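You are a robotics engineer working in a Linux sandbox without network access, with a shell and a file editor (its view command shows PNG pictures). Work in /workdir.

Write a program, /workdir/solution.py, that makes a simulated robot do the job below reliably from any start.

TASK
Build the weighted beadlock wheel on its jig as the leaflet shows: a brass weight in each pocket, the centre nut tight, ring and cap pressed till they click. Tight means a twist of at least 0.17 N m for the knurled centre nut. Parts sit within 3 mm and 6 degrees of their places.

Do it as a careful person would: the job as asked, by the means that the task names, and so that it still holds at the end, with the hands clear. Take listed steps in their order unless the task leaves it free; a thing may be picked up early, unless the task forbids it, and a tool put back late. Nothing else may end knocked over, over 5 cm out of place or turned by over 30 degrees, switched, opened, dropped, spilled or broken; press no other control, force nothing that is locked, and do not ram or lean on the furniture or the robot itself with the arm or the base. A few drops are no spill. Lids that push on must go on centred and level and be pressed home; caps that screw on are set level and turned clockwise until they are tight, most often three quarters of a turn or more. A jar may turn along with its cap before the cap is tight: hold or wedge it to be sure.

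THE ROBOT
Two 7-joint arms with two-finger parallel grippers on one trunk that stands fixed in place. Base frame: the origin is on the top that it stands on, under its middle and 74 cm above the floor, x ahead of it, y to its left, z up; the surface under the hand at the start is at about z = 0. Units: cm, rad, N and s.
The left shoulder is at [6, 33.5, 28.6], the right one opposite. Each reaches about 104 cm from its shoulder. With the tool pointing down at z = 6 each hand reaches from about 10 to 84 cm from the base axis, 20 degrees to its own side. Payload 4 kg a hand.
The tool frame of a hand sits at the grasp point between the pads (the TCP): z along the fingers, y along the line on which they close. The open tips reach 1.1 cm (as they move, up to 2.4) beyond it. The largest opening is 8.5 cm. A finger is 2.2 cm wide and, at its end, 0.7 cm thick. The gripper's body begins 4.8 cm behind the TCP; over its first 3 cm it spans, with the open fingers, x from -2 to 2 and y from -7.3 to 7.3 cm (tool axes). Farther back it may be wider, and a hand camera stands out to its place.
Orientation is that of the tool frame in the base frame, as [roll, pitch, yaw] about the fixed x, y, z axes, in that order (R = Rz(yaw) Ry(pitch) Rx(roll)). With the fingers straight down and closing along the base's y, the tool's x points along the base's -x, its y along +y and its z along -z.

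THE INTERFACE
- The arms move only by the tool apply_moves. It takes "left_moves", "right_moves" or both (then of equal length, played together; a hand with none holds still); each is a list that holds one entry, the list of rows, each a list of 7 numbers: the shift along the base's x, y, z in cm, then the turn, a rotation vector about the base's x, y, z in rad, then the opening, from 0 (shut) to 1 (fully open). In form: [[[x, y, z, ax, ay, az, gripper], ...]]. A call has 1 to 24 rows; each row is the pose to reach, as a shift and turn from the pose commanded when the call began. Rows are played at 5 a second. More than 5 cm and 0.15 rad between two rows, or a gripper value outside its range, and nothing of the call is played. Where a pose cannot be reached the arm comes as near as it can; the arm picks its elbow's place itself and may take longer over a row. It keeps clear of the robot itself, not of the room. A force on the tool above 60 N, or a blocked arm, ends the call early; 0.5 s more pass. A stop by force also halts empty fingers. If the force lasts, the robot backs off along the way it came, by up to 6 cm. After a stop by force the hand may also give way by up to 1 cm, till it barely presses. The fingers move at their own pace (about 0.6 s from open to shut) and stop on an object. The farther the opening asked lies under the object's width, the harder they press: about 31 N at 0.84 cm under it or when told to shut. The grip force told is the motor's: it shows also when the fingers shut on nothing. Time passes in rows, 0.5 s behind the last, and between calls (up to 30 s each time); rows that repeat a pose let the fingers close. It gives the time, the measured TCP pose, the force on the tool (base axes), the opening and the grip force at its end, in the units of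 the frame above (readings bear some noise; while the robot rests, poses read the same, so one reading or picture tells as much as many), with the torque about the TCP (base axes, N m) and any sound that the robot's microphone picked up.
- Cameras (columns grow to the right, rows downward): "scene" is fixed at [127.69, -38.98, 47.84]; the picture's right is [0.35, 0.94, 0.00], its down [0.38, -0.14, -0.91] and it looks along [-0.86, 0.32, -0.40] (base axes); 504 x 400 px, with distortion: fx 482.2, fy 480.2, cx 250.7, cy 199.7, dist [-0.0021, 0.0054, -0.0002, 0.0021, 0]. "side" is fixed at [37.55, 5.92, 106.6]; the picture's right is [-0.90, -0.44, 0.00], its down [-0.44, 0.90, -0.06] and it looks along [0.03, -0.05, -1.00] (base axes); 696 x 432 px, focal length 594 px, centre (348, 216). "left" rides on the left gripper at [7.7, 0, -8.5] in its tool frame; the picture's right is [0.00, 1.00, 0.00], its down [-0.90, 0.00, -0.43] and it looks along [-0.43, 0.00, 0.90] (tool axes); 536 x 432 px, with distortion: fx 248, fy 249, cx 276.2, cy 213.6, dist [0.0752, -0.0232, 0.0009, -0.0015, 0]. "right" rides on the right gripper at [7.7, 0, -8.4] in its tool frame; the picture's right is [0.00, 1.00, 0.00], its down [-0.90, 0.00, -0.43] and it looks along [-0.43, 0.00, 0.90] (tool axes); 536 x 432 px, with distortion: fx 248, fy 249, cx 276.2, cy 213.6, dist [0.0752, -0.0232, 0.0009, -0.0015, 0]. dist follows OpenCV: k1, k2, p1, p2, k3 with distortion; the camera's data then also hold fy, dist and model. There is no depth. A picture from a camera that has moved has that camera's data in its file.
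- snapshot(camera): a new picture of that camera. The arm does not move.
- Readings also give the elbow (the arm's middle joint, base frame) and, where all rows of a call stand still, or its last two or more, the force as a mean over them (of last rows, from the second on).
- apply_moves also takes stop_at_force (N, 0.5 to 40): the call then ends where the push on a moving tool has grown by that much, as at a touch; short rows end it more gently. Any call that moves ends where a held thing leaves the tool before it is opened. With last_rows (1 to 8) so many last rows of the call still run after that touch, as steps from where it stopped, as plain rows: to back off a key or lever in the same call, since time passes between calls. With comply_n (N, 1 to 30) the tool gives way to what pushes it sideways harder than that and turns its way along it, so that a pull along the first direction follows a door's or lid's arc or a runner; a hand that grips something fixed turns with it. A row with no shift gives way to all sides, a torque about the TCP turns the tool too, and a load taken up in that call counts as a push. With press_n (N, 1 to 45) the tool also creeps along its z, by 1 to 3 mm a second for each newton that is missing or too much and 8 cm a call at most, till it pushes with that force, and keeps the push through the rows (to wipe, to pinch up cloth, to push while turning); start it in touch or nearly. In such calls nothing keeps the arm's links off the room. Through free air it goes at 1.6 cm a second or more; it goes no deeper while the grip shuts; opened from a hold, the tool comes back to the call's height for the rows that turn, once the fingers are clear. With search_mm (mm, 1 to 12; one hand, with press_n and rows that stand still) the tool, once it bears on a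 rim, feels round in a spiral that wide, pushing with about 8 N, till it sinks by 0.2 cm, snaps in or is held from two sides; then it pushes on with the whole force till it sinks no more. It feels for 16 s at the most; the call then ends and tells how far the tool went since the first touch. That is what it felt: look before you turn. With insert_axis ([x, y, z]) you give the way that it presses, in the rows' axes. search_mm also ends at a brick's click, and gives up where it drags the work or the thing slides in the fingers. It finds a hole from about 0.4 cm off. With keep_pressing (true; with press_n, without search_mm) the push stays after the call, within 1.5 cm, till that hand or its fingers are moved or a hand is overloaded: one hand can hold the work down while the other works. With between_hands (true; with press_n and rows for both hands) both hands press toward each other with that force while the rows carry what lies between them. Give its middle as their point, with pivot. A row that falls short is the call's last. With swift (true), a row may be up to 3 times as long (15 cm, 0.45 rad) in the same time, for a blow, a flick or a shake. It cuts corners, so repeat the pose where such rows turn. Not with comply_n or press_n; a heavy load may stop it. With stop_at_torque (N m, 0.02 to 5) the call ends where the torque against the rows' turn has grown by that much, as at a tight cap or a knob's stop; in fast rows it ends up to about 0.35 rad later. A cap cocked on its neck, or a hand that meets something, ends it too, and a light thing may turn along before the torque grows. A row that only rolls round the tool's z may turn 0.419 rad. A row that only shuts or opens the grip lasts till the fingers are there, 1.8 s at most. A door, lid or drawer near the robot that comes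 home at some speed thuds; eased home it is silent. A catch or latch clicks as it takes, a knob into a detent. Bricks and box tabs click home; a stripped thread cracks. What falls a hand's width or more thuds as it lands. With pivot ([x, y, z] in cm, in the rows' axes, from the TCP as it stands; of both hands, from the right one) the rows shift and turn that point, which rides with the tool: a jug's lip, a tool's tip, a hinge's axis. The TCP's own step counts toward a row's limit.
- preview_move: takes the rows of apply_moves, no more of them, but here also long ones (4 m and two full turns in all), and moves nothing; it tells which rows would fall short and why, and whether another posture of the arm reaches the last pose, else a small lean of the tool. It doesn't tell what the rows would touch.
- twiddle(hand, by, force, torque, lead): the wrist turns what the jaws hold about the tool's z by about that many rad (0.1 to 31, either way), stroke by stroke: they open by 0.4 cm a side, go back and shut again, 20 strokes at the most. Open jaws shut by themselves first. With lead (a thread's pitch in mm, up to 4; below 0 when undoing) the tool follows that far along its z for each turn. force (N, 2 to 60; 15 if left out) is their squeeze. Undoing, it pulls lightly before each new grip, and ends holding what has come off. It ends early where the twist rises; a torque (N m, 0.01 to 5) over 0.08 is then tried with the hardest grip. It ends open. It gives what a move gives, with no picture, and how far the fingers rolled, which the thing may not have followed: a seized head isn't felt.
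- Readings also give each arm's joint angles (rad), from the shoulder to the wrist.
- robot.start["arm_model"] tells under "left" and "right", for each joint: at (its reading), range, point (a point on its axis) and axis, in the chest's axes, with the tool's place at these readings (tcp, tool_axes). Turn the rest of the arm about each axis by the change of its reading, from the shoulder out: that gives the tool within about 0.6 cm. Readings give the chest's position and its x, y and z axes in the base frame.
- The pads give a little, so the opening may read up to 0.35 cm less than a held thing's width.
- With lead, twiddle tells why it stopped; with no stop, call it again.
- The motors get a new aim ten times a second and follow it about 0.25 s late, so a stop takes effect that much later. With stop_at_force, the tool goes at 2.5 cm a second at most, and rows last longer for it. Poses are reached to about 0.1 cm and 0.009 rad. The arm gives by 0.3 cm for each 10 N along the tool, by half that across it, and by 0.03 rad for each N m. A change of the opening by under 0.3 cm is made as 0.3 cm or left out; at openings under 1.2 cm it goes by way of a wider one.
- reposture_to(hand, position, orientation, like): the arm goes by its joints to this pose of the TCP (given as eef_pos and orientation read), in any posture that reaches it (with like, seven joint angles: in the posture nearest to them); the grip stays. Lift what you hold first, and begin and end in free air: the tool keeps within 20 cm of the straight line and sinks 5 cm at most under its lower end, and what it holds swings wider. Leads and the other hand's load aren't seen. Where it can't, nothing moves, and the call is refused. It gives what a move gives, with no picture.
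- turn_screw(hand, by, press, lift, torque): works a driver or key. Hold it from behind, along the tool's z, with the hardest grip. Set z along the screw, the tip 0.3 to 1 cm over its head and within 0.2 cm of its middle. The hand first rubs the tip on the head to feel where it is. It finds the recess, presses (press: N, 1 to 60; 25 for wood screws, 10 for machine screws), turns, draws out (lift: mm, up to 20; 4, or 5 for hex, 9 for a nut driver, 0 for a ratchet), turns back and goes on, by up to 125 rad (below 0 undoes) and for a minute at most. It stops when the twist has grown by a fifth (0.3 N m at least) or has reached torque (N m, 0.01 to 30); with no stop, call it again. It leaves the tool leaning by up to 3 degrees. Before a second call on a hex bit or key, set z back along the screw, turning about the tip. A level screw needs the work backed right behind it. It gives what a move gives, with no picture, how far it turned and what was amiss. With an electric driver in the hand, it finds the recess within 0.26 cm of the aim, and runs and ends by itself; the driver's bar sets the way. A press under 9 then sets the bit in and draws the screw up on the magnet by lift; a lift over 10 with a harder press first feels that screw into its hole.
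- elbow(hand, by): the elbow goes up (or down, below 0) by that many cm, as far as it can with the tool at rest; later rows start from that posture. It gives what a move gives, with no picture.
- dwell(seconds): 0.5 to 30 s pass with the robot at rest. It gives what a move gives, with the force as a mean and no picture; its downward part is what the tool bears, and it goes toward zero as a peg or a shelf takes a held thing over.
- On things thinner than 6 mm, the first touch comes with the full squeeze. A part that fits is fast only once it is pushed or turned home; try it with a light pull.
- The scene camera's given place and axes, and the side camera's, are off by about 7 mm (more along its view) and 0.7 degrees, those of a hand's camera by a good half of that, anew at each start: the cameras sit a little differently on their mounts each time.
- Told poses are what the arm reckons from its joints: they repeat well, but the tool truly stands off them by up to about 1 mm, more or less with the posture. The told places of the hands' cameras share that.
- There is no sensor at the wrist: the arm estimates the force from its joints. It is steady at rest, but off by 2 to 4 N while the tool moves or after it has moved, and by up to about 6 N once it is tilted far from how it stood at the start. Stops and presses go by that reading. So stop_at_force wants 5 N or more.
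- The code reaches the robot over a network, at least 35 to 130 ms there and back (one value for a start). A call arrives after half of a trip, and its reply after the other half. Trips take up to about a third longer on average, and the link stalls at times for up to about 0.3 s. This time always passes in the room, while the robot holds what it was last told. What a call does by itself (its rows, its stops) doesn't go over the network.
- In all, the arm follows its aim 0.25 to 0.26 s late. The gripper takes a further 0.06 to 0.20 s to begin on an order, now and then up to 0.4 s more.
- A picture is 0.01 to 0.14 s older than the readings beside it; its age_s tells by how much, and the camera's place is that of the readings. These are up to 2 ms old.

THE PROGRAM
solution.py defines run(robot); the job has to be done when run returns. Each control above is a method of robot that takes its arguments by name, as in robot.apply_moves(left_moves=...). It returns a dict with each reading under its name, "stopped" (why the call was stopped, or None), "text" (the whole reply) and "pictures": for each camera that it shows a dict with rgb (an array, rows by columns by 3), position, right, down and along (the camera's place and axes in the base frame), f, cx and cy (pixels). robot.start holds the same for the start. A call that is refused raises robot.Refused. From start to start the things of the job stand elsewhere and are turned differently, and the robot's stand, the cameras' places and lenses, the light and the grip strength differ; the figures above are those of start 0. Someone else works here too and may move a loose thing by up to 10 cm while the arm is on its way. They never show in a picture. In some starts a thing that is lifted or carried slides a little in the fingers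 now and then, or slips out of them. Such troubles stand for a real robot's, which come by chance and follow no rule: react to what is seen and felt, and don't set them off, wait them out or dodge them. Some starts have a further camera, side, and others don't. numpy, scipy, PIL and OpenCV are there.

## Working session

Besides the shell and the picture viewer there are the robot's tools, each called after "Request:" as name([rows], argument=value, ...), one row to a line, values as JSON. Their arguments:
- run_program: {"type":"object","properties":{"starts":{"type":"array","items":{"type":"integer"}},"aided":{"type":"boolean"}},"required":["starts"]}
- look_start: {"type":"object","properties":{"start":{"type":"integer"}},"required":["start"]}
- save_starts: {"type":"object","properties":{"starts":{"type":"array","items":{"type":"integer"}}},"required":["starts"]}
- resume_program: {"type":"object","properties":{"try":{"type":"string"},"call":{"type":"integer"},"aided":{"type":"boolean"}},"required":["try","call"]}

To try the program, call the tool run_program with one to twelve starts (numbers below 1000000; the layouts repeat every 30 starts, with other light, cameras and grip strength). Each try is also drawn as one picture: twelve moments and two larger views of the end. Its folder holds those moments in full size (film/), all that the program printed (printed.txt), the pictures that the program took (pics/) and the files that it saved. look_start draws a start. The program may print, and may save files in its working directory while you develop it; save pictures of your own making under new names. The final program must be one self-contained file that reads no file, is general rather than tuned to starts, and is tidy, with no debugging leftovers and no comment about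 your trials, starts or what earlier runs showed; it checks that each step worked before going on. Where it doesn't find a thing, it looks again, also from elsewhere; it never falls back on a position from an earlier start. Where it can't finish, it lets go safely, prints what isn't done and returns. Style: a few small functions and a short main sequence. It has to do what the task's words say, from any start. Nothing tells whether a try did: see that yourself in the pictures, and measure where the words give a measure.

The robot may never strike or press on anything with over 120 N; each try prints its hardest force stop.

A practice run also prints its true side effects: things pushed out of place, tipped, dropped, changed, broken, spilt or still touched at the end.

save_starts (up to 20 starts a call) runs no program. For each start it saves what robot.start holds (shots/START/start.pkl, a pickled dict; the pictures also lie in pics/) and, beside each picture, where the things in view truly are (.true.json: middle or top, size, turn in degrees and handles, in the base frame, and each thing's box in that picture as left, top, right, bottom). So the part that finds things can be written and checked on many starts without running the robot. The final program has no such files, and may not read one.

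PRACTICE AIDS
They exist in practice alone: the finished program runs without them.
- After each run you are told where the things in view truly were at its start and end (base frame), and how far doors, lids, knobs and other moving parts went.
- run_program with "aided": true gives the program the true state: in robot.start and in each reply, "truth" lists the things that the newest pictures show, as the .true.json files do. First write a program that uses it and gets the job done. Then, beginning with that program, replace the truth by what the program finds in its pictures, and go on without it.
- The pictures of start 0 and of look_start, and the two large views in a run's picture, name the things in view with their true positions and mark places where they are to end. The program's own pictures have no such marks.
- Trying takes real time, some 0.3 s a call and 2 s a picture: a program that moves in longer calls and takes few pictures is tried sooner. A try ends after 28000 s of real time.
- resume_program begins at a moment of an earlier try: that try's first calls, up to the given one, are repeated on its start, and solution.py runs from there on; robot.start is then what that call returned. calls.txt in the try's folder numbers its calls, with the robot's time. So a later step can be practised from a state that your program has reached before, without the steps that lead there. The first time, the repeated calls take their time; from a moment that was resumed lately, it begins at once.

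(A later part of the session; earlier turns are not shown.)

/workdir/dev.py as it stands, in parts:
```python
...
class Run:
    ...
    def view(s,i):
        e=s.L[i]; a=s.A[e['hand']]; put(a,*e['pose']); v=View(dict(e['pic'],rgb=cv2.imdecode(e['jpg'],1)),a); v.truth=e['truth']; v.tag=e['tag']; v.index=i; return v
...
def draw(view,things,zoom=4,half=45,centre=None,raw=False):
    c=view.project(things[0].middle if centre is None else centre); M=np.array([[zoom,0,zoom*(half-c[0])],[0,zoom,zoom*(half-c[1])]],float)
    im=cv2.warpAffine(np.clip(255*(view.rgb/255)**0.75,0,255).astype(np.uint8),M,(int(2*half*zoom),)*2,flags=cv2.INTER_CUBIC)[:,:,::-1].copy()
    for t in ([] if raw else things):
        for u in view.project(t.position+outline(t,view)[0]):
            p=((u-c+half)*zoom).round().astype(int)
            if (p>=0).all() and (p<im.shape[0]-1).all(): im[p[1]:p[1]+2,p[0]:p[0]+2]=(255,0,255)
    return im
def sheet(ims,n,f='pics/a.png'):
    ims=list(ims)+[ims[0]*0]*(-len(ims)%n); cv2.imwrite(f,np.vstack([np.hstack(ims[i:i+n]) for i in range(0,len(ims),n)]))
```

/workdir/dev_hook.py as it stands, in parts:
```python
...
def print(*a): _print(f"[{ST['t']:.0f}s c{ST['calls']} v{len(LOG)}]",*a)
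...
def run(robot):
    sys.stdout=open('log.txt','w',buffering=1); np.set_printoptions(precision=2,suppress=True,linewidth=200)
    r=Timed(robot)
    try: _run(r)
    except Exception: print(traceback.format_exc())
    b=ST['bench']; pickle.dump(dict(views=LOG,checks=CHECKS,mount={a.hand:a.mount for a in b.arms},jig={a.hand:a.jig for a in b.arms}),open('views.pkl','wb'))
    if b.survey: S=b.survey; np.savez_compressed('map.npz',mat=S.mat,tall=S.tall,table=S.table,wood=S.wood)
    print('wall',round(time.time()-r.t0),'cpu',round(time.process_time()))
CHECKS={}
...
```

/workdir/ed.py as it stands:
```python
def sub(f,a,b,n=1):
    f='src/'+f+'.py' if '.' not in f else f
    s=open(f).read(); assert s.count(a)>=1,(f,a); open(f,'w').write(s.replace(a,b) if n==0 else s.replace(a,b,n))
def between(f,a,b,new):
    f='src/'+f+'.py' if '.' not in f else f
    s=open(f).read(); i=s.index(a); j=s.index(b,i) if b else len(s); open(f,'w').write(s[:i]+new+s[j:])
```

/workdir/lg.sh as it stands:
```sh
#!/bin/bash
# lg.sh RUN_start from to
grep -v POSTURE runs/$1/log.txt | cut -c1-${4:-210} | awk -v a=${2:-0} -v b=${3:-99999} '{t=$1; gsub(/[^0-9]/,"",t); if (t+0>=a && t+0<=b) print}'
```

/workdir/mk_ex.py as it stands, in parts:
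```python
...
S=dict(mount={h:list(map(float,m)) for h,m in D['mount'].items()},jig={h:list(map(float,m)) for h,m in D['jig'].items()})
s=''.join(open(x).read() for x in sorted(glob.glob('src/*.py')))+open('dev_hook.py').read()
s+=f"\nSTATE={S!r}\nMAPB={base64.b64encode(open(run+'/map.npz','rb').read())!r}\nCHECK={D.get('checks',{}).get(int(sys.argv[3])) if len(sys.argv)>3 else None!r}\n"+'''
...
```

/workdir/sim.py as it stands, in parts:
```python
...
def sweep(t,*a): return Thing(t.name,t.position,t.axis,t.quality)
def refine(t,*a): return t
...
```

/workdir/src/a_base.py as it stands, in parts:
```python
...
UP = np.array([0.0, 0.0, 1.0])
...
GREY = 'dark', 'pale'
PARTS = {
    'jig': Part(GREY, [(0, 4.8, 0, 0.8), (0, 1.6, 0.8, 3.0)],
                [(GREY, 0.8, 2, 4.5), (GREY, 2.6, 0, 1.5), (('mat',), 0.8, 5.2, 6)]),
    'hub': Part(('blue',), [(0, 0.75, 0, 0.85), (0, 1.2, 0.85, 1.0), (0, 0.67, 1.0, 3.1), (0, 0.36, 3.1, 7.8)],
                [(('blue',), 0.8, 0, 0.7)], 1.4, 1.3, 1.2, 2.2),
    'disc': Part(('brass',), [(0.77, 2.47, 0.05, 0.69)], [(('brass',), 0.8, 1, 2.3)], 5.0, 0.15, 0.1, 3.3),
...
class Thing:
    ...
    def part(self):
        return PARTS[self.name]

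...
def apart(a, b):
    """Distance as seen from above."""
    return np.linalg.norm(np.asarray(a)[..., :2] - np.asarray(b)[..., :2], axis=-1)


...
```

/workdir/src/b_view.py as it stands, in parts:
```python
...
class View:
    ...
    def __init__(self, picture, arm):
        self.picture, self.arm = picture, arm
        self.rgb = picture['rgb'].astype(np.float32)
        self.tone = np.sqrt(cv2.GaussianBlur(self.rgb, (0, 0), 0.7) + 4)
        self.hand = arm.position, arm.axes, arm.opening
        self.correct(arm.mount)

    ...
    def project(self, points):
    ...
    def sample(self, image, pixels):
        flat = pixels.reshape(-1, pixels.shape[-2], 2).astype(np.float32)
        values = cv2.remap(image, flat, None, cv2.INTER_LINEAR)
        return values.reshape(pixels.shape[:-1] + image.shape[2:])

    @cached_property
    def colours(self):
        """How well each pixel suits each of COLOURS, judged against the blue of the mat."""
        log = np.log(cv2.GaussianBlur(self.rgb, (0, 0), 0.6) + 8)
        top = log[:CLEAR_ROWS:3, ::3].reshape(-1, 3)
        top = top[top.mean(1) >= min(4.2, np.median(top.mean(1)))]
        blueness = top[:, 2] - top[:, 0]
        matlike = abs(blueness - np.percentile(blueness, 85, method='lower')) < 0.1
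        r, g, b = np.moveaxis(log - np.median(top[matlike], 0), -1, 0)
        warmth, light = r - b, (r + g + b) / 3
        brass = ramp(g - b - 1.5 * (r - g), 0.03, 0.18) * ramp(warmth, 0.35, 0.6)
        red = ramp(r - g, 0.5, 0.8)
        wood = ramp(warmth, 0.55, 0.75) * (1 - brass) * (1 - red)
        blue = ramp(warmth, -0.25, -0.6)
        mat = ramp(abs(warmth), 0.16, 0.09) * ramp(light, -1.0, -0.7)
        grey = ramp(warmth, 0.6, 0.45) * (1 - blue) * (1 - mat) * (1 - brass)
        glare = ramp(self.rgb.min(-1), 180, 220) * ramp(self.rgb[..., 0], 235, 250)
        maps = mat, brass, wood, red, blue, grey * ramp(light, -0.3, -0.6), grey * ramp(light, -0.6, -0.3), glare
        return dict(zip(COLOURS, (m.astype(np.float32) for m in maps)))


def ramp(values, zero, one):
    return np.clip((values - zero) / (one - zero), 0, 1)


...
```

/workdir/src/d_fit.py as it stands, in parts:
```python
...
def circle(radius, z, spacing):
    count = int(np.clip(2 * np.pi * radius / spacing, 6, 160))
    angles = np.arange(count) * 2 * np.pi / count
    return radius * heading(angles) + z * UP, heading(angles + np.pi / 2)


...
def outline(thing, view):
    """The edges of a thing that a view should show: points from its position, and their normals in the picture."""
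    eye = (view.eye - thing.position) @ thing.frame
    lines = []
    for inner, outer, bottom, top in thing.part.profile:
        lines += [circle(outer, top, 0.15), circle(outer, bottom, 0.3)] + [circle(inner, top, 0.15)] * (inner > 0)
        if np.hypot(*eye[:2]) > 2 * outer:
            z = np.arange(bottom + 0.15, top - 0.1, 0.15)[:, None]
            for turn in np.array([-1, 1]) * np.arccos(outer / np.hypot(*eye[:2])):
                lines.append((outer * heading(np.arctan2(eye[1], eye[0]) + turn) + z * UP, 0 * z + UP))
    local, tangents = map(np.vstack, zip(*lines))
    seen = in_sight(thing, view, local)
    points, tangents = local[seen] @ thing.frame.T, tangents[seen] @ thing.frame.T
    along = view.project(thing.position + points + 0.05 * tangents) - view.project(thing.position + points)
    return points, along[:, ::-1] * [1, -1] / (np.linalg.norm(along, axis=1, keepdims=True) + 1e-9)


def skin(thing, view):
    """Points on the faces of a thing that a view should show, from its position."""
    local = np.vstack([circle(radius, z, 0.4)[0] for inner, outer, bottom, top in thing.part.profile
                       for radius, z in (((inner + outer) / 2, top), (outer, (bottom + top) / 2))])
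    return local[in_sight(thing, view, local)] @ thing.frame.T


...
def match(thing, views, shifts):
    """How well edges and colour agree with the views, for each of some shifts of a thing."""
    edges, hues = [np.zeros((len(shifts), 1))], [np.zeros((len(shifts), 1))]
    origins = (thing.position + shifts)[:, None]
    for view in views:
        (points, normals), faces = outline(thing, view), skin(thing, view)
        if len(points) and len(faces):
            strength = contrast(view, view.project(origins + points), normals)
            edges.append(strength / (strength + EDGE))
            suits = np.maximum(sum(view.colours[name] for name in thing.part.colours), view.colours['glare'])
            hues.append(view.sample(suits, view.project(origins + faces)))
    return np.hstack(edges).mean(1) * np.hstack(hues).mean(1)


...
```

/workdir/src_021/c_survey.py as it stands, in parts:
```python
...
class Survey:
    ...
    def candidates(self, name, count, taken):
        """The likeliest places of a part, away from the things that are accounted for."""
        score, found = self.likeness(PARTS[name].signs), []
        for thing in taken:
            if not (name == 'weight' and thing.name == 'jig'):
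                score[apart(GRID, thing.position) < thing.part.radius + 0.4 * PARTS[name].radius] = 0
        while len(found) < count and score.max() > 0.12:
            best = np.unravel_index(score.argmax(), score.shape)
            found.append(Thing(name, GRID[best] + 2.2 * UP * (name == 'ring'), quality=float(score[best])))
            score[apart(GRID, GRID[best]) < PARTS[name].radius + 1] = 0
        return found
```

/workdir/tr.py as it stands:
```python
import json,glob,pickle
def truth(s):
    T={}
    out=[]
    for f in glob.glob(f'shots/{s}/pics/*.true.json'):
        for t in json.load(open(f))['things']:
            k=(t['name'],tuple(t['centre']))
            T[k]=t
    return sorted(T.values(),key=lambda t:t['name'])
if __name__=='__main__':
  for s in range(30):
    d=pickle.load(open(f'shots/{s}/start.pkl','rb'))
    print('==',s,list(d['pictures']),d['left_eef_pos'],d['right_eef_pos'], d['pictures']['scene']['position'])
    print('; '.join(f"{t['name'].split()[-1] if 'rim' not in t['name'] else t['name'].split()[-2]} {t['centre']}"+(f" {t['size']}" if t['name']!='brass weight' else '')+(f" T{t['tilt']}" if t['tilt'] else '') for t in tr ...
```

```bash
cd /workdir && ./lg.sh 025_start142 545 610; ./lg.sh 025_start142 980 1075 | grep -v twiddle; echo; ./lg.sh 025_start123 590 1100 | grep -v "~" | cut -c1-330; echo;  ./lg.sh 025_start124 0 500 | cut -c1-330
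```

```text
[547s c253 v74]   pockets phase 20.0 filled [1 0 0 0 0 0] true [20.0]
[547s c253 v74] == weight
[556s c257 v76]   inspect weight[38.31  8.32] -> weight[38.32  8.36  0.  ] q0.56 err[-0.08  0.06  0.  ]
[567s c266 v78]   sight -0.03 q0.45 err[-0.11  0.02 -0.  ] T1 o1.09
[569s c267 v78]   picked left rel0.0 tilt0 off0 gap1.1 o1.09 load weight[-0.03  0.    3.86] ax[ 0. -0. -1.] q0.00
[574s c269 v79]   sight 0.18 q0.30 err[-0.08 -0.16 -0.03] T1 o1.09
[574s c269 v79] Trying again, as the weight has slid in the fingers.
[585s c273 v79]     ~  l  [22.03, 7.95, 3.83] F [-1.4, 1.5, 3.0] ['row 10: F'] 
[587s c275 v79]   put down weight[22.  8.  0.] q0.00
[587s c275 v79] == weight
[595s c279 v81]   inspect weight[22.  8.] -> weight[22.03  7.9   0.  ] q0.56 err[-0.07  0.    0.  ]
[606s c288 v83]   sight -0.06 q0.45 err[-0.07  0.05  0.  ] T1 o1.09
[608s c289 v83]   picked left rel0.0 tilt0 off0 gap1.1 o1.09 load weight[0.04 0.   3.85] ax[ 0.    0.01 -1.  ] q0.00
[996s c510 v131]   inspect nut[ 10.25 -15.25] -> nut[ 10.14 -15.11   0.  ] q0.49 err[-0.06 -0.01 -0.04]
[1009s c520 v132] Trying again, as the fingers missed the nut.
[1009s c520 v132] == nut
[1016s c524 v134]   inspect nut[ 10.14 -15.11] -> None 

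[593s c277 v76]   pockets phase 10.0 filled [1 1 1 1 0 0] true [11.0]
[593s c277 v76] == weight
[616s c284 v78]   inspect weight[10.47 -8.72] -> weight[10.58 -8.66  0.  ] q0.53 err[0.08 0.04 0.  ]
[628s c293 v80]   sight -0.09 q0.49 err[ 0.02  0.11 -0.  ] o1.08
[630s c294 v80]   picked left rel0.0 tilt0 off0 gap1.1 o1.08 load weight[-0.01  0.    3.83] ax[-0.01 -0.   -1.  ] q0.00
[632s c296 v81]   sight 0.00 q0.40 err[ 0.03  0.08 -0.08] o1.08
[643s c303 v81]   lower [-0.05 -0.03 -0.1 ]
[647s c307 v82]   pockets phase 11.0 filled [1 1 1 1 1 0] true [11.0]
[647s c307 v82] == weight
[655s c311 v84]   inspect weight[7.  5.5] -> None 
[738s c347 v100] stock tyre[28. 33.]0.86 ring[ 33. -16.]0.89 cap[26. -8.]0.93 plate[ 4. 24.]0.81 outer rim[ 31. -26.]0.72 nut[ 18. -21.]0.87 weight[7. 6.]0.81
[760s c353 v102]   inspect weight[7.  5.5] -> None 
[769s c357 v104]   inspect weight[7.75 5.5 ] -> None 
[789s c363 v106]   inspect weight[ 58. -34.] -> None 
[880s c401 v122] stock tyre[28. 33.]0.87 ring[ 33. -16.]0.89 cap[26. -8.]0.94 plate[ 4. 24.]0.74 outer rim[ 31. -26.]0.62 nut[ 18. -21.]0.84 weight[7. 6.]0.85
[897s c406 v124]   inspect weight[7.  5.5] -> None 
[903s c410 v126]   inspect weight[7.75 5.5 ] -> None 
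[923s c416 v128]   inspect weight[ 55.75 -28.75] -> None 
[1012s c453 v144] stock tyre[28. 33.]0.85 ring[ 33. -16.]0.87 cap[26. -8.]0.94 plate[ 4. 24.]0.82 outer rim[ 31. -26.]0.72 nut[ 18. -21.]0.87 weight[7. 6.]0.74
[1029s c458 v146]   inspect weight[7.  5.5] -> None 
[1035s c462 v148]   inspect weight[7.75 5.5 ] -> None 
[1055s c468 v150]   inspect weight[ 57.   -32.75] -> None 
[1055s c468 v150] Stopped, as the weight was not found. Not done: weight, plate, tyre, outer rim, ring, nut, cap.
[1062s c470 v150] wall 2275 cpu 124

[87s c39 v16] stock tyre[39. 37.]0.87 disc[ 28. -26.]0.87 ring[ 40. -24.]0.78 cap[39.  3.]0.87 plate[16. 19.]0.79 inner rim[20.  2.]0.85 outer rim[20. -8.]0.76 nut[ 21. -26.]0.77 weight[18. 34.]0.81 weight[ 7. 
[124s c57 v24] cal left [ 0.23  0.04  0.3   0.2  -0.1   0.45] [30.46  0.01  0.  ]
[161s c76 v32] cal right [ 0.01 -0.05  0.53 -0.24 -0.13  0.03] [30.42 -0.14  0.  ]
[161s c76 v32] stock tyre[39. 37.]0.88 disc[ 28. -26.]0.90 ring[ 40. -24.]0.86 cap[39.  3.]0.94 plate[16. 19.]0.91 inner rim[20.  2.]0.90 outer rim[20. -8.]0.81 nut[ 22. -26.]0.85 weight[46.  3.]0.88 weight[18.
[161s c76 v32] == hub
[314s c113 v48] stock tyre[39. 37.]0.88 disc[ 28. -26.]0.93 ring[ 40. -24.]0.88 cap[39.  3.]0.94 plate[16. 19.]0.91 inner rim[20.  2.]0.89 outer rim[20. -8.]0.79 nut[ 22. -26.]0.89 weight[46.  3.]0.88 weight[18
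[403s c150 v64] stock tyre[39. 37.]0.88 disc[ 28. -26.]0.89 ring[ 40. -24.]0.86 cap[39.  3.]0.94 plate[16. 19.]0.89 inner rim[20.  2.]0.90 outer rim[20. -8.]0.81 nut[ 22. -26.]0.83 weight[40. -8.]0.88 weight[46
[490s c187 v80] stock tyre[39. 37.]0.88 disc[ 28. -26.]0.92 ring[ 40. -24.]0.88 cap[39.  3.]0.94 plate[16. 19.]0.90 inner rim[20.  2.]0.90 outer rim[20. -8.]0.81 nut[ 22. -26.]0.88 weight[46.  3.]0.88 weight[18
[490s c187 v80] Stopped, as the hub was not found. Not done: hub, disc, inner rim, weight, plate, tyre, outer rim, ring, nut, cap.
[497s c188 v80] wall 1437 cpu 103
```

```bash
cd /workdir && ./lg.sh 025_start144 440 600 260 | grep -v sight; ./lg.sh 025_start144 1500 1610 | grep -v "sight\|twiddle"; cat > /tmp/t.py <<'E'
exec(open('dev.py').read())
R=Run('runs/025_start123'); ims=[]
for i in (82,83,100,101):
    v=R.view(i); t=Thing('weight',np.array([6.9,5.5,0])); print(v.hand[0],v.arm.hand,match(t,[v],np.zeros((1,3))),len(outline(t,v)[0]))
    im=np.clip(255*(v.rgb/255)**0.75,0,255).astype(np.uint8)[:,:,::-1].copy(); c=v.project(t.middle).astype(int); cv2.circle(im,tuple(map(int,c)),25,(255,0,255),1); ims.append(im)
sheet(ims,2)
E
timeout 100 python3 /tmp/t.py
```

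```text
[440s c187 v54]   pockets phase -15.5 filled [0 0 0 0 0 0] true [45.0]
[440s c187 v54] == weight
[461s c193 v56]   inspect weight[ 6.75 17.75] -> weight[ 6.77 17.76  0.  ] q0.55 err[0.07 0.06 0.  ]
[477s c203 v58]   picked right rel0.9 tilt0 off0 gap1.1 o1.08 load weight[0.02 0.   3.79] ax[ 0.  0. -1.] q0.00
[482s c204 v58]     ~  r  [6.8, 17.68, 35.04] F [-0.9, -0.3, 0.4] ['right hand out of reach, approached as far as the arm can: row 10 (row 10: the arm would meet the other arm; short by 2.4 cm and 0.122 rad)'] [1.951, 0.534, 0.752, 1.107, -0.349, 1.628, 1.178]
[482s c204 v58] Trying again, as the right arm found no way to [28.  2.  9.].
[491s c207 v58]     ~  r  [28.06, 2.02, 3.78] F [-0.1, -0.6, 2.0] ['row 12: F'] 
[494s c209 v58]   put down weight[28.  2.  0.] q0.00
[494s c209 v58] == weight
[502s c213 v60]   inspect weight[ 22.25 -25.5 ] -> weight[ 22.34 -25.7    0.  ] q0.56 err[0.04 0.   0.  ]
[517s c216 v60]     ~  l  [31.58, -18.83, 29.01] F [-0.7, -0.4, 1.1] ['left hand out of reach, approached as far as the arm can: row 1 (row 1: the arm would meet the other arm; short by 2.8 cm and 0.052 rad)'] [0.895, 0.735, -0.527, 0.916, 0.346, 1.566, -0.194
[517s c216 v60] Trying again, as the left arm found no way to [ 22. -26.   8.].
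[517s c216 v60] == weight
[538s c222 v62]   inspect weight[17. 16.] -> weight[17.02 16.04  0.  ] q0.52 err[0.02 0.04 0.  ]
[550s c231 v64]   picked right rel0.1 tilt0 off0 gap1.1 o1.08 load weight[0.02 0.   3.82] ax[-0.    0.01 -1.  ] q0.00
[557s c234 v64]     ~  r  [30.0, -10.04, 3.8] F [0.3, -0.1, 2.5] ['row 10: F'] 
[560s c236 v64]   put down weight[ 30. -10.   0.] q0.00
[567s c240 v66]   inspect weight[ 22.34 -25.7 ] -> weight[ 22.33 -25.69   0.  ] q0.54 err[0.03 0.01 0.  ]
[590s c252 v68]   picked left rel0.0 tilt0 off0 gap1.1 o1.08 load weight[-0.03  0.    3.82] ax[ 0. -0. -1.] q0.00
[600s c259 v69]   lower [-0.02 -0.01 -0.09]
[1521s c665 v149] == cap
[1532s c670 v151]   inspect cap[  4.75 -20.25] -> cap[  4.82 -20.39   0.  ] q0.64 err[0.02 0.01 0.  ]
[1544s c680 v153]   picked left rel1.2 tilt0 off0 gap1.1 o2.28 load cap[-0.01  0.    2.67] ax[ 0. -0. -1.] q0.00
[1546s c681 v153]     ~  l  [4.74, -20.41, 12.8] F [-1.0, -1.2, 0.8] ['left hand out of reach, approached as far as the arm can: row 2 (row 2: the arm would meet the other arm; short by 1.2 cm and 0.0 rad)'] [1
[1546s c681 v153] Trying again, as the left arm found no way to [ 21. -15.  15.].
[1547s c682 v153]     ~  l  [4.75, -20.4, 12.91] F [-1.3, -1.2, 0.9] ['left hand out of reach, approached as far as the arm can: row 1 (row 1: the arm would meet the other arm; short by 0.8 cm and 0.0 rad)'] [1
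[1548s c683 v153]     ~  l  [4.75, -20.41, 12.91] F [-1.1, -1.3, 0.8] ['left hand out of reach, approached as far as the arm can: row 1 (row 1: the arm would meet the other arm; short by 0.8 cm and 0.0 rad)'] [
[1549s c684 v153]     ~  l  [4.75, -20.41, 12.91] F [-1.2, -1.3, 0.8] ['left hand out of reach, approached as far as the arm can: row 1 (row 1: the arm would meet the other arm; short by 0.8 cm and 0.0 rad)'] [
[1560s c688 v153]     ~  l  [32.02, -14.02, 2.65] F [-1.0, 0.2, 1.6] ['row 12: F'] 
[1563s c690 v153]   put down cap[ 32. -14.   0.] q0.00
[1563s c690 v153] == cap
[1570s c694 v155]   inspect cap[ 32. -14.] -> cap[ 32.04 -14.06   0.  ] q0.61 err[ 0.04 -0.06  0.  ]
[1583s c704 v157]   picked left rel0.5 tilt0 off0 gap1.1 o2.28 load cap[-0.07  0.    2.7 ] ax[-0.    0.01 -1.  ] q0.00
[1594s c712 v158]     ~  l  [20.58, -15.13, 12.91] F [-1.9, -1.3, 0.7] ['row 7: F'] 
[1596s c713 v158]     ~  l {'press_n': 16} [20.57, -15.22, 12.79] F [-3.2, 0.9, 14.5] ['heard: snap'] 
[1600s c716 v158] The wheel is built.
[1606s c717 v158] wall 3783 cpu 129
[9.25 6.46 8.58] left [0.34] 72
[7.2  6.45 9.01] left [0.] 71
[9.25 6.56 8.52] left [0.4] 73
[7.29 6.46 9.02] left [0.] 71
```

View /workdir/pics/a.png

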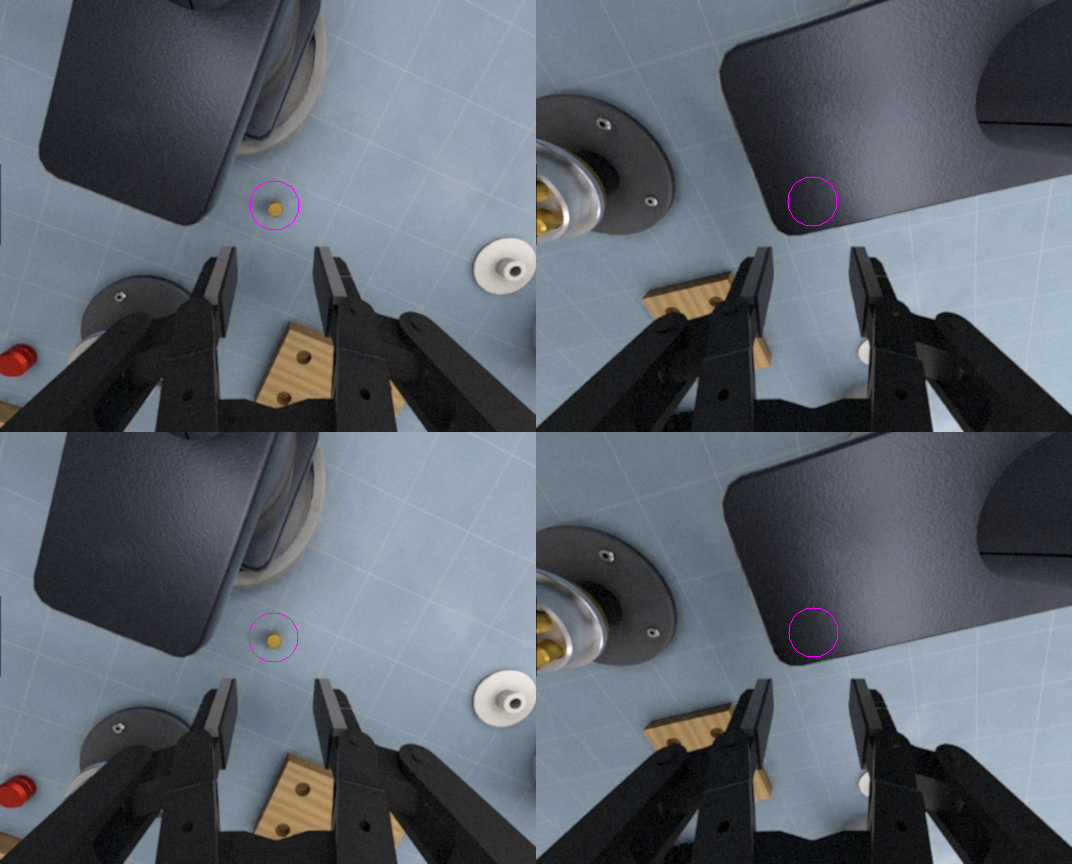

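```bash
cd /workdir && cat > sl.py <<'E'
import sys,glob,re
import numpy as np
for f in sorted(glob.glob(f'runs/{sys.argv[1]}_start*/log.txt')):
    prev=None
    for l in open(f):
        if 'inspect' in l: prev=None
        m=re.search(r'sight (\S+) q\S+ err\[(.*?)\]( T\d+)?',l)
        if m:
            e=np.array(m.group(2).split(),float); T=int(m.group(3)[2:]) if m.group(3) else 0
            if prev is not None and (abs(e[2]-prev[0][2])>0.15 or abs(e[:2]).max()>0.22 or abs(T-prev[1])>2): print(f.split('/')[1],l.strip()[:110],'first',prev)
            prev=e,T
E
python3 sl.py 025; python3 sl.py 022 | head; cat > /tmp/t.py <<'E'
exec(open('dev.py').read())
R=Run('runs/025_start144'); ims=[]
for i,e in enumerate(R.L):
    if 'weight' in e['tag'] and len(ims)<8:
        v=R.view(i); T=[t for t in v.truth if t['name']=='brass weight' and t['tilt']>20 and apart(t['centre'],v.hand[0])<6]
        if T: print(i,e['tag'],T[0]['centre'],T[0]['tilt']); ims.append(draw(v,[],zoom=4,half=36,raw=True,centre=np.array(T[0]['centre'])))
sheet(ims,4)
E
timeout 100 python3 /tmp/t.py;  ./lg.sh 025_start144 600 1000 260 | grep -v "pockets\|=="
```

```text
025_start121 [1821s c877 v175]   sight 0.09 q0.44 err[-0.28 -0.05  0.01] T180 o2.27 first (array([-0.19,  0.1 ,  0.  ]), 180)
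022_start14 [351s c192 v59]   sight 0.24 q0.32 err[-0.13 -0.25 -0.07] T2 o1.08 first (array([-0.06,  0.18,  0.  ]), 1)
022_start14 [790s c455 v117]   sight -0.03 q0.51 err[-0.09  0.25 -0.04] o2.36 first (array([-0.11,  0.29, -0.03]), 0)
74 inhand weight [21.4, -8.3, 0.5] 90
76 close weight 76 21.75 -8.00 0.00 [21.4, -8.3, 0.5] 90
77 close weight 76 21.75 -8.00 0.00 [21.4, -8.3, 0.5] 90
78 hover weight [21.4, -8.3, 0.5] 90
79 inhand weight [21.5, -8.4, 0.6] 91
80 close weight 80 30.00 -10.00 0.00 [33.5, -13.1, 0.5] 90
81 close weight 80 30.00 -10.00 0.00 [33.5, -13.1, 0.5] 90
82 hover weight [33.5, -13.1, 0.5] 90
[600s c259 v69]   lower [-0.02 -0.01 -0.09]
[614s c267 v72]   inspect weight[28.  2.] -> weight[28.04  2.04  0.  ] q0.55 err[0.04 0.04 0.  ]
[624s c275 v74]   sight -0.06 q0.49 err[-0.06 -0.04 -0.  ] T1 o1.08
[626s c276 v74]   picked left rel0.0 tilt0 off0 gap1.1 o1.08 load weight[0.03 0.   3.8 ] ax[ 0.  0. -1.] q0.00
[630s c278 v75]   sight -0.09 q0.27 err[ 0.01 -0.01 -0.02] T1 o1.08
[637s c282 v75]   lower [ 0.01 -0.01 -0.09]
[650s c290 v78]   inspect weight[21.75 -8.  ] -> weight[21.85 -7.29  0.55] ax[-0.32 -0.95  0.  ] q0.31 err[ 0.1  -0.03  0.05] T90
[665s c299 v80]   sight 0.72 q0.13 err[-0.02 -0.03 -0.05] T91 o1.08
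[667s c300 v80]   picked left rel2.4 tilt0 off0 gap1.1 o1.08 load weight[1.42 0.   2.03] ax[-1.  0.  0.] q0.00
[677s c303 v80]     ~  l  [33.25, -12.87, 2.59] F [-1.7, -0.1, 1.7] ['row 11: F'] 
[680s c305 v80]   put down weight[ 34.   -14.     0.51] ax[-0.51  0.86  0.  ] q0.00
[688s c309 v82]   inspect weight[ 30. -10.] -> weight[ 29.97 -10.     0.  ] q0.52 err[ 0.07 -0.    0.  ]
[700s c318 v84]   sight -0.06 q0.50 err[-0.02 -0.01 -0.  ] o1.08
[702s c319 v84]   picked left rel0.0 tilt0 off0 gap1.1 o1.08 load weight[0.03 0.   3.76] ax[-0. -0. -1.] q0.00
[703s c321 v85]   sight -0.06 q0.56 err[-0.05  0.05 -0.02] o1.08
[708s c324 v85]     ~  l  [20.25, -13.47, 9.51] F [-1.8, 0.2, 1.5] ['row 5: F'] 
[711s c326 v85]     ~  l  [20.28, -13.5, 9.54] F [-1.5, -0.3, 1.0] ['row 5: F'] 
[714s c328 v85]     ~  l  [20.38, -13.49, 9.54] F [-1.3, -1.1, 1.2] ['row 5: F'] 
[716s c330 v85]   lower [-0.09  0.08 -0.07]
[736s c339 v88]   inspect weight[ 30.75 -19.  ] -> weight[ 30.82 -18.96   0.  ] q0.52 err[0.02 0.04 0.  ]
[757s c350 v90]   sight -0.06 q0.52 err[-0.1  -0.02  0.  ] o1.08
[759s c351 v90]   picked left rel0.0 tilt0 off0 gap1.1 o1.08 load weight[0.02 0.   3.8 ] ax[ 0.  0. -1.] q0.00
[764s c353 v91]   sight -0.03 q0.36 err[ 0.03 -0.04 -0.07] o1.08
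[772s c358 v91]   lower [-0.09 -0.02 -0.15]
[788s c367 v94]   inspect weight[ 5.75 -4.25] -> weight[ 5.72 -4.45  0.  ] q0.52 err[0.02 0.05 0.  ]
[801s c376 v96]   sight -0.03 q0.25 err[-0.07  0.07  0.  ] o1.08
[803s c377 v96]   picked left rel0.8 tilt0.35 off0 gap1.1 o1.08 load weight[0.94 0.   3.67] ax[-0.35 -0.   -0.94] q0.00
[812s c380 v96]     ~  l  [30.16, -10.39, 3.76] F [-1.0, -0.3, 1.0] ['row 11: F'] 
[814s c382 v96]   put down weight[ 30. -10.   0.] q0.00
[822s c386 v98]   inspect weight[ 30. -10.] -> weight[ 30.05 -10.08   0.  ] q0.52 err[0.05 0.02 0.  ]
[834s c395 v100]   sight -0.06 q0.53 err[-0.04 -0.01  0.  ] o1.08
[836s c396 v100]   picked left rel0.0 tilt0 off0 gap1.1 o1.08 load weight[-0.02  0.    3.79] ax[-0. -0. -1.] q0.00
[840s c398 v101]   sight -0.03 q0.42 err[-0.02  0.   -0.03] o1.08
[847s c403 v101]   lower [-0.03 -0.01 -0.12]
[859s c411 v104]   inspect weight[ 33.   -12.17] -> weight[ 32.98 -12.14   0.55] ax[ 0.49 -0.87  0.  ] q0.35 err[ 0.02 -0.    0.05] T90
[881s c423 v106]   sight -0.09 q0.34 err[ 0.14 -0.14 -0.05] T90 o1.08
[883s c424 v106]   picked right rel-1.7 tilt0.62 off0 gap1.1 o1.08 load weight[-0.66  0.    3.17] ax[ 0.82  0.   -0.58] q0.00
[904s c429 v106]     ~  r  [38.34, 16.4, 3.04] F [-0.7, -0.7, 1.4] ['row 11: F'] 
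[907s c431 v106]   put down weight[40. 16.  0.] q0.00
[932s c439 v108]   inspect weight[40. 16.] -> weight[39.94 15.9   0.  ] q0.51 err[ 0.04 -0.1   0.  ]
[950s c449 v110]   sight 0.03 q0.41 err[0.01 0.11 0.  ] o1.08
[952s c450 v110]   picked left rel-1.6 tilt0 off0 gap1.1 o1.08 load weight[-0.11  0.    3.88] ax[ 0.01  0.   -1.  ] q0.00
[959s c453 v111]   sight 0.06 q0.50 err[-0.09  0.08 -0.08] o1.08
[964s c456 v111]     ~  l  [20.87, -16.73, 9.68] F [-1.3, 0.3, 3.3] ['row 5: F'] 
[967s c458 v111]     ~  l  [20.85, -16.66, 9.68] F [-2.1, -0.6, 2.9] ['row 4: F'] 
[970s c460 v111]     ~  l  [21.01, -16.69, 9.67] F [-2.0, -0.1, 2.4] ['row 4: F'] 
[972s c462 v111]   lower [-0.07  0.07 -0.16]
[985s c470 v114]   inspect plate[ 13. -14.] -> plate[ 13.03 -14.13   0.  ] q0.60 err[ 0.03 -0.03 -0.05]
[995s c479 v116]   sight -0.06 q0.30 err[ 0.03 -0.04 -0.05] o1.56
[997s c480 v116]   picked left rel-1.4 tilt0 off0 gap1.1 o1.56 load plate[0.03 0.   2.84] ax[-0. -0. -1.] q0.00
```

View /workdir/pics/a.png

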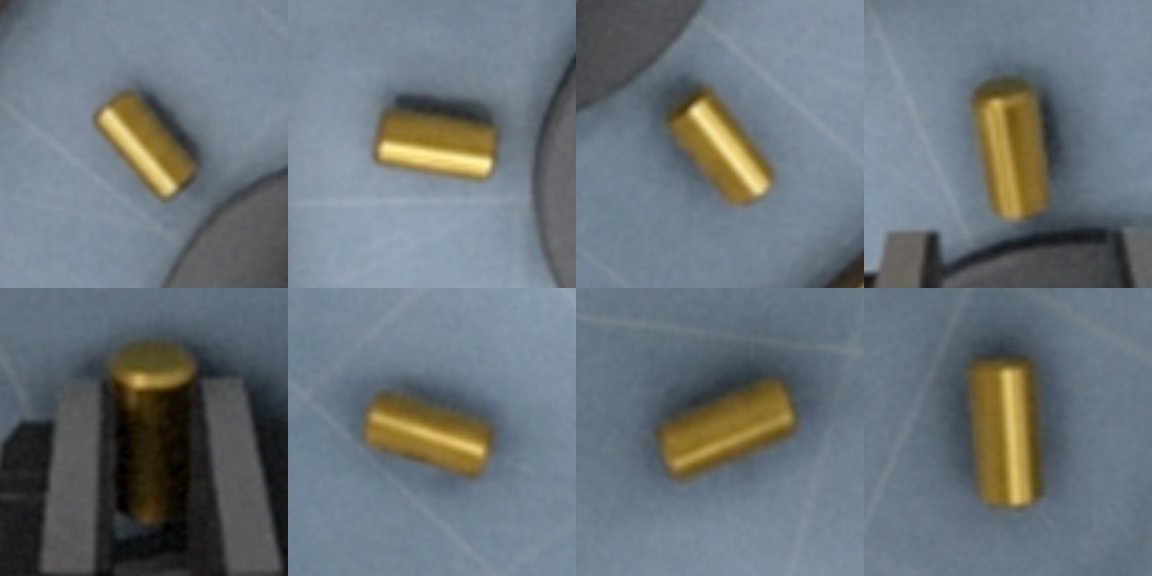

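```bash
cd /workdir && grep -c reposture runs/025_start*/calls.txt; cat runs/025_start126/log.txt; ls -la runs/025_start126 runs/025_start122 runs/025_start145| head -30; du -sh runs | tail -1; df -h /workdir | tail -1; cat /sys/fs/cgroup/memory.max /sys/fs/cgroup/memory.events 2>/dev/null
```

```text
runs/025_start120/calls.txt:0
runs/025_start121/calls.txt:0
runs/025_start123/calls.txt:0
runs/025_start124/calls.txt:0
runs/025_start127/calls.txt:0
runs/025_start130/calls.txt:0
runs/025_start142/calls.txt:0
runs/025_start144/calls.txt:0
[1s c1 v0]     ~ POSTURE right [1.962, -0.552, 1.157, 1.744, 0.501, 1.63, 2.307] [35.75, -28.95, 35.99]
runs/025_start122:
total 88
drwxr-xr-x  4 agent agent  4096 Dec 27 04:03 .
drwxr-xr-x 58 agent agent  4096 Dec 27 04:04 ..
drwxr-xr-x  2 agent agent  4096 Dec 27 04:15 .link
-rw-r--r--  1 agent agent   498 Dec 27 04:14 log.txt
drwxr-xr-x  2 agent agent  4096 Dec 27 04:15 pics
-rw-r--r--  1 agent agent     0 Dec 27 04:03 printed.txt
-rw-r--r--  1 agent agent 66321 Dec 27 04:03 solution.py

runs/025_start126:
total 88
drwxr-xr-x  4 agent agent  4096 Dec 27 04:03 .
drwxr-xr-x 58 agent agent  4096 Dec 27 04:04 ..
drwxr-xr-x  2 agent agent  4096 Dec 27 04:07 .link
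-rw-r--r--  1 agent agent   104 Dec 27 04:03 log.txt
drwxr-xr-x  2 agent agent  4096 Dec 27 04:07 pics
-rw-r--r--  1 agent agent     0 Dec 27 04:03 printed.txt
-rw-r--r--  1 agent agent 66321 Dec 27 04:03 solution.py

runs/025_start145:
total 88
drwxr-xr-x  4 agent agent  4096 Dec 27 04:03 .
drwxr-xr-x 58 agent agent  4096 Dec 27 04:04 ..
drwxr-xr-x  2 agent agent  4096 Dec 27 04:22 .link
-rw-r--r--  1 agent agent   400 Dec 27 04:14 log.txt
drwxr-xr-x  2 agent agent  4096 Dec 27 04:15 pics
-rw-r--r--  1 agent agent     0 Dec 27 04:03 printed.txt
-rw-r--r--  1 agent agent 66321 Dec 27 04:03 solution.py
2.3G	runs
/dev/vda        252G  3.8G   78G   5% /
```

```bash
cd /workdir && cat > /tmp/e.py <<'E'
import sys; sys.path.insert(0,'.')
from ed import *
# memory
sub('b_view','''        self.rgb = picture['rgb'].astype(np.float32)
        self.tone = np.sqrt(cv2.GaussianBlur(self.rgb, (0, 0), 0.7) + 4)
''','''        self.rgb = picture['rgb']
''')
sub('b_view','''        values = cv2.remap(image, flat, None, cv2.INTER_LINEAR)
        return values.reshape(pixels.shape[:-1] + image.shape[2:])
''','''        values = cv2.remap(np.asarray(image, np.float32), flat, None, cv2.INTER_LINEAR)
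        return values.reshape(pixels.shape[:-1] + image.shape[2:])

    def blurred(self, width):
        return cv2.GaussianBlur(self.rgb.astype(np.float32), (0, 0), width)

    @cached_property
    def tone(self):
        return np.sqrt(self.blurred(0.7) + 4)
''')
sub('b_view',"np.log(cv2.GaussianBlur(self.rgb, (0, 0), 0.6) + 8)","np.log(self.blurred(0.6) + 8)")
sub('b_view',"glare = ramp(self.rgb.min(-1), 180, 220) * ramp(self.rgb[..., 0], 235, 250)","glare = ramp(self.rgb.min(-1), 180.0, 220.0) * ramp(self.rgb[..., 0], 235.0, 250.0)")
sub('b_view',"m.astype(np.float32) for m in maps","m.astype(np.float16) for m in maps")
sub('d_fit','''            suits = np.maximum(sum(view.colours[name] for name in thing.part.colours), view.colours['glare'])
            hues.append(view.sample(suits, view.project(origins + faces)))
''','''            hues.append(view.sample(view.suits(thing.part.colours), view.project(origins + faces)))
''')
sub('b_view','''

def ramp(values''','''
    def suits(self, colours):
        """How well each pixel may belong to a thing of these colours; glare may lie on anything."""
        if colours not in self.known:
            suits = sum(self.colours[name].astype(np.float32) for name in colours)
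            self.known[colours] = np.maximum(suits, self.colours['glare'])
        return self.known[colours]


def ramp(values''')
sub('b_view',"        self.rgb = picture['rgb']\n","        self.rgb, self.known = picture['rgb'], {}\n")
# both ends of tubes
sub('d_fit',"lines += [circle(outer, top, 0.15), circle(outer, bottom, 0.3)] + [circle(inner, top, 0.15)] * (inner > 0)",
"near, far = (top, bottom) if eye[2] > top else (bottom, top)\n        lines += [circle(outer, near, 0.15), circle(outer, far, 0.3)] + [circle(inner, near, 0.15)] * (inner > 0)")
sub('d_fit','''    local = np.vstack([circle(radius, z, 0.4)[0] for inner, outer, bottom, top in thing.part.profile
                       for radius, z in (((inner + outer) / 2, top), (outer, (bottom + top) / 2))])
''','''    local = np.vstack([circle(radius, z, 0.4)[0] for inner, outer, bottom, top in thing.part.profile
                       for radius, z in [*product([(inner + outer) / 2], (bottom, top)), (outer, (bottom + top) / 2)]])
''')
sub('c_survey',"            if not (name == 'weight' and thing.name == 'jig'):","            if thing.name != 'jig' or PARTS[name].colours[0] in GREY:")
sub('dev_hook.py',"'cpu',round(time.process_time()))","'cpu',round(time.process_time()),'MB',__import__('resource').getrusage(0).ru_maxrss//1024)")
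sub('dev.py',"(view.rgb/255)","(view.rgb/255.)")
E
python3 /tmp/e.py; cat > /tmp/t.py <<'E'
exec(open('dev.py').read())
R=Run('runs/025_start121'); ims=[]
V=[R.view(i) for i in (151,152,153,155,156,157)]
import itertools
for ri,dep in itertools.product((0.74,0.78,0.82,0.86),(0.7,0.88)):
    PARTS['cap'].profile=[(ri,1.13,0.06,0.88),(0,0.97,0.88,1.2)]
    out=[]
    for vs,c in((V[:2],[24.5,-31.2]),(V[3:5],[28.1,-26.1])):
        t=refine(sweep(Thing('cap',np.array([*c,1.2]),-UP),vs,np.eye(3)[:2],(.4,.4)),vs,np.eye(3)[:2]); out.append(round(t.quality,3))
    print(ri,out)
PARTS['cap'].profile=[(.8,1.13,0.06,0.88),(0,0.97,0.88,1.2)]
t=refine(sweep(Thing('cap',np.array([24.5,-31.2,1.2]),-UP),V[:2],np.eye(3)[:2],(.4,.4)),V[:2],np.eye(3)[:2])
sheet([draw(v,[t],zoom=7,half=25,raw=r) for r in (0,1) for v in V[:3]],3)
E
timeout 100 python3 /tmp/t.py
```

```text
0.74 [np.float64(0.582), np.float64(0.564)]
0.74 [np.float64(0.582), np.float64(0.564)]
0.78 [np.float64(0.598), np.float64(0.577)]
0.78 [np.float64(0.598), np.float64(0.577)]
0.82 [np.float64(0.609), np.float64(0.581)]
0.82 [np.float64(0.609), np.float64(0.581)]
0.86 [np.float64(0.625), np.float64(0.578)]
0.86 [np.float64(0.625), np.float64(0.578)]
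```

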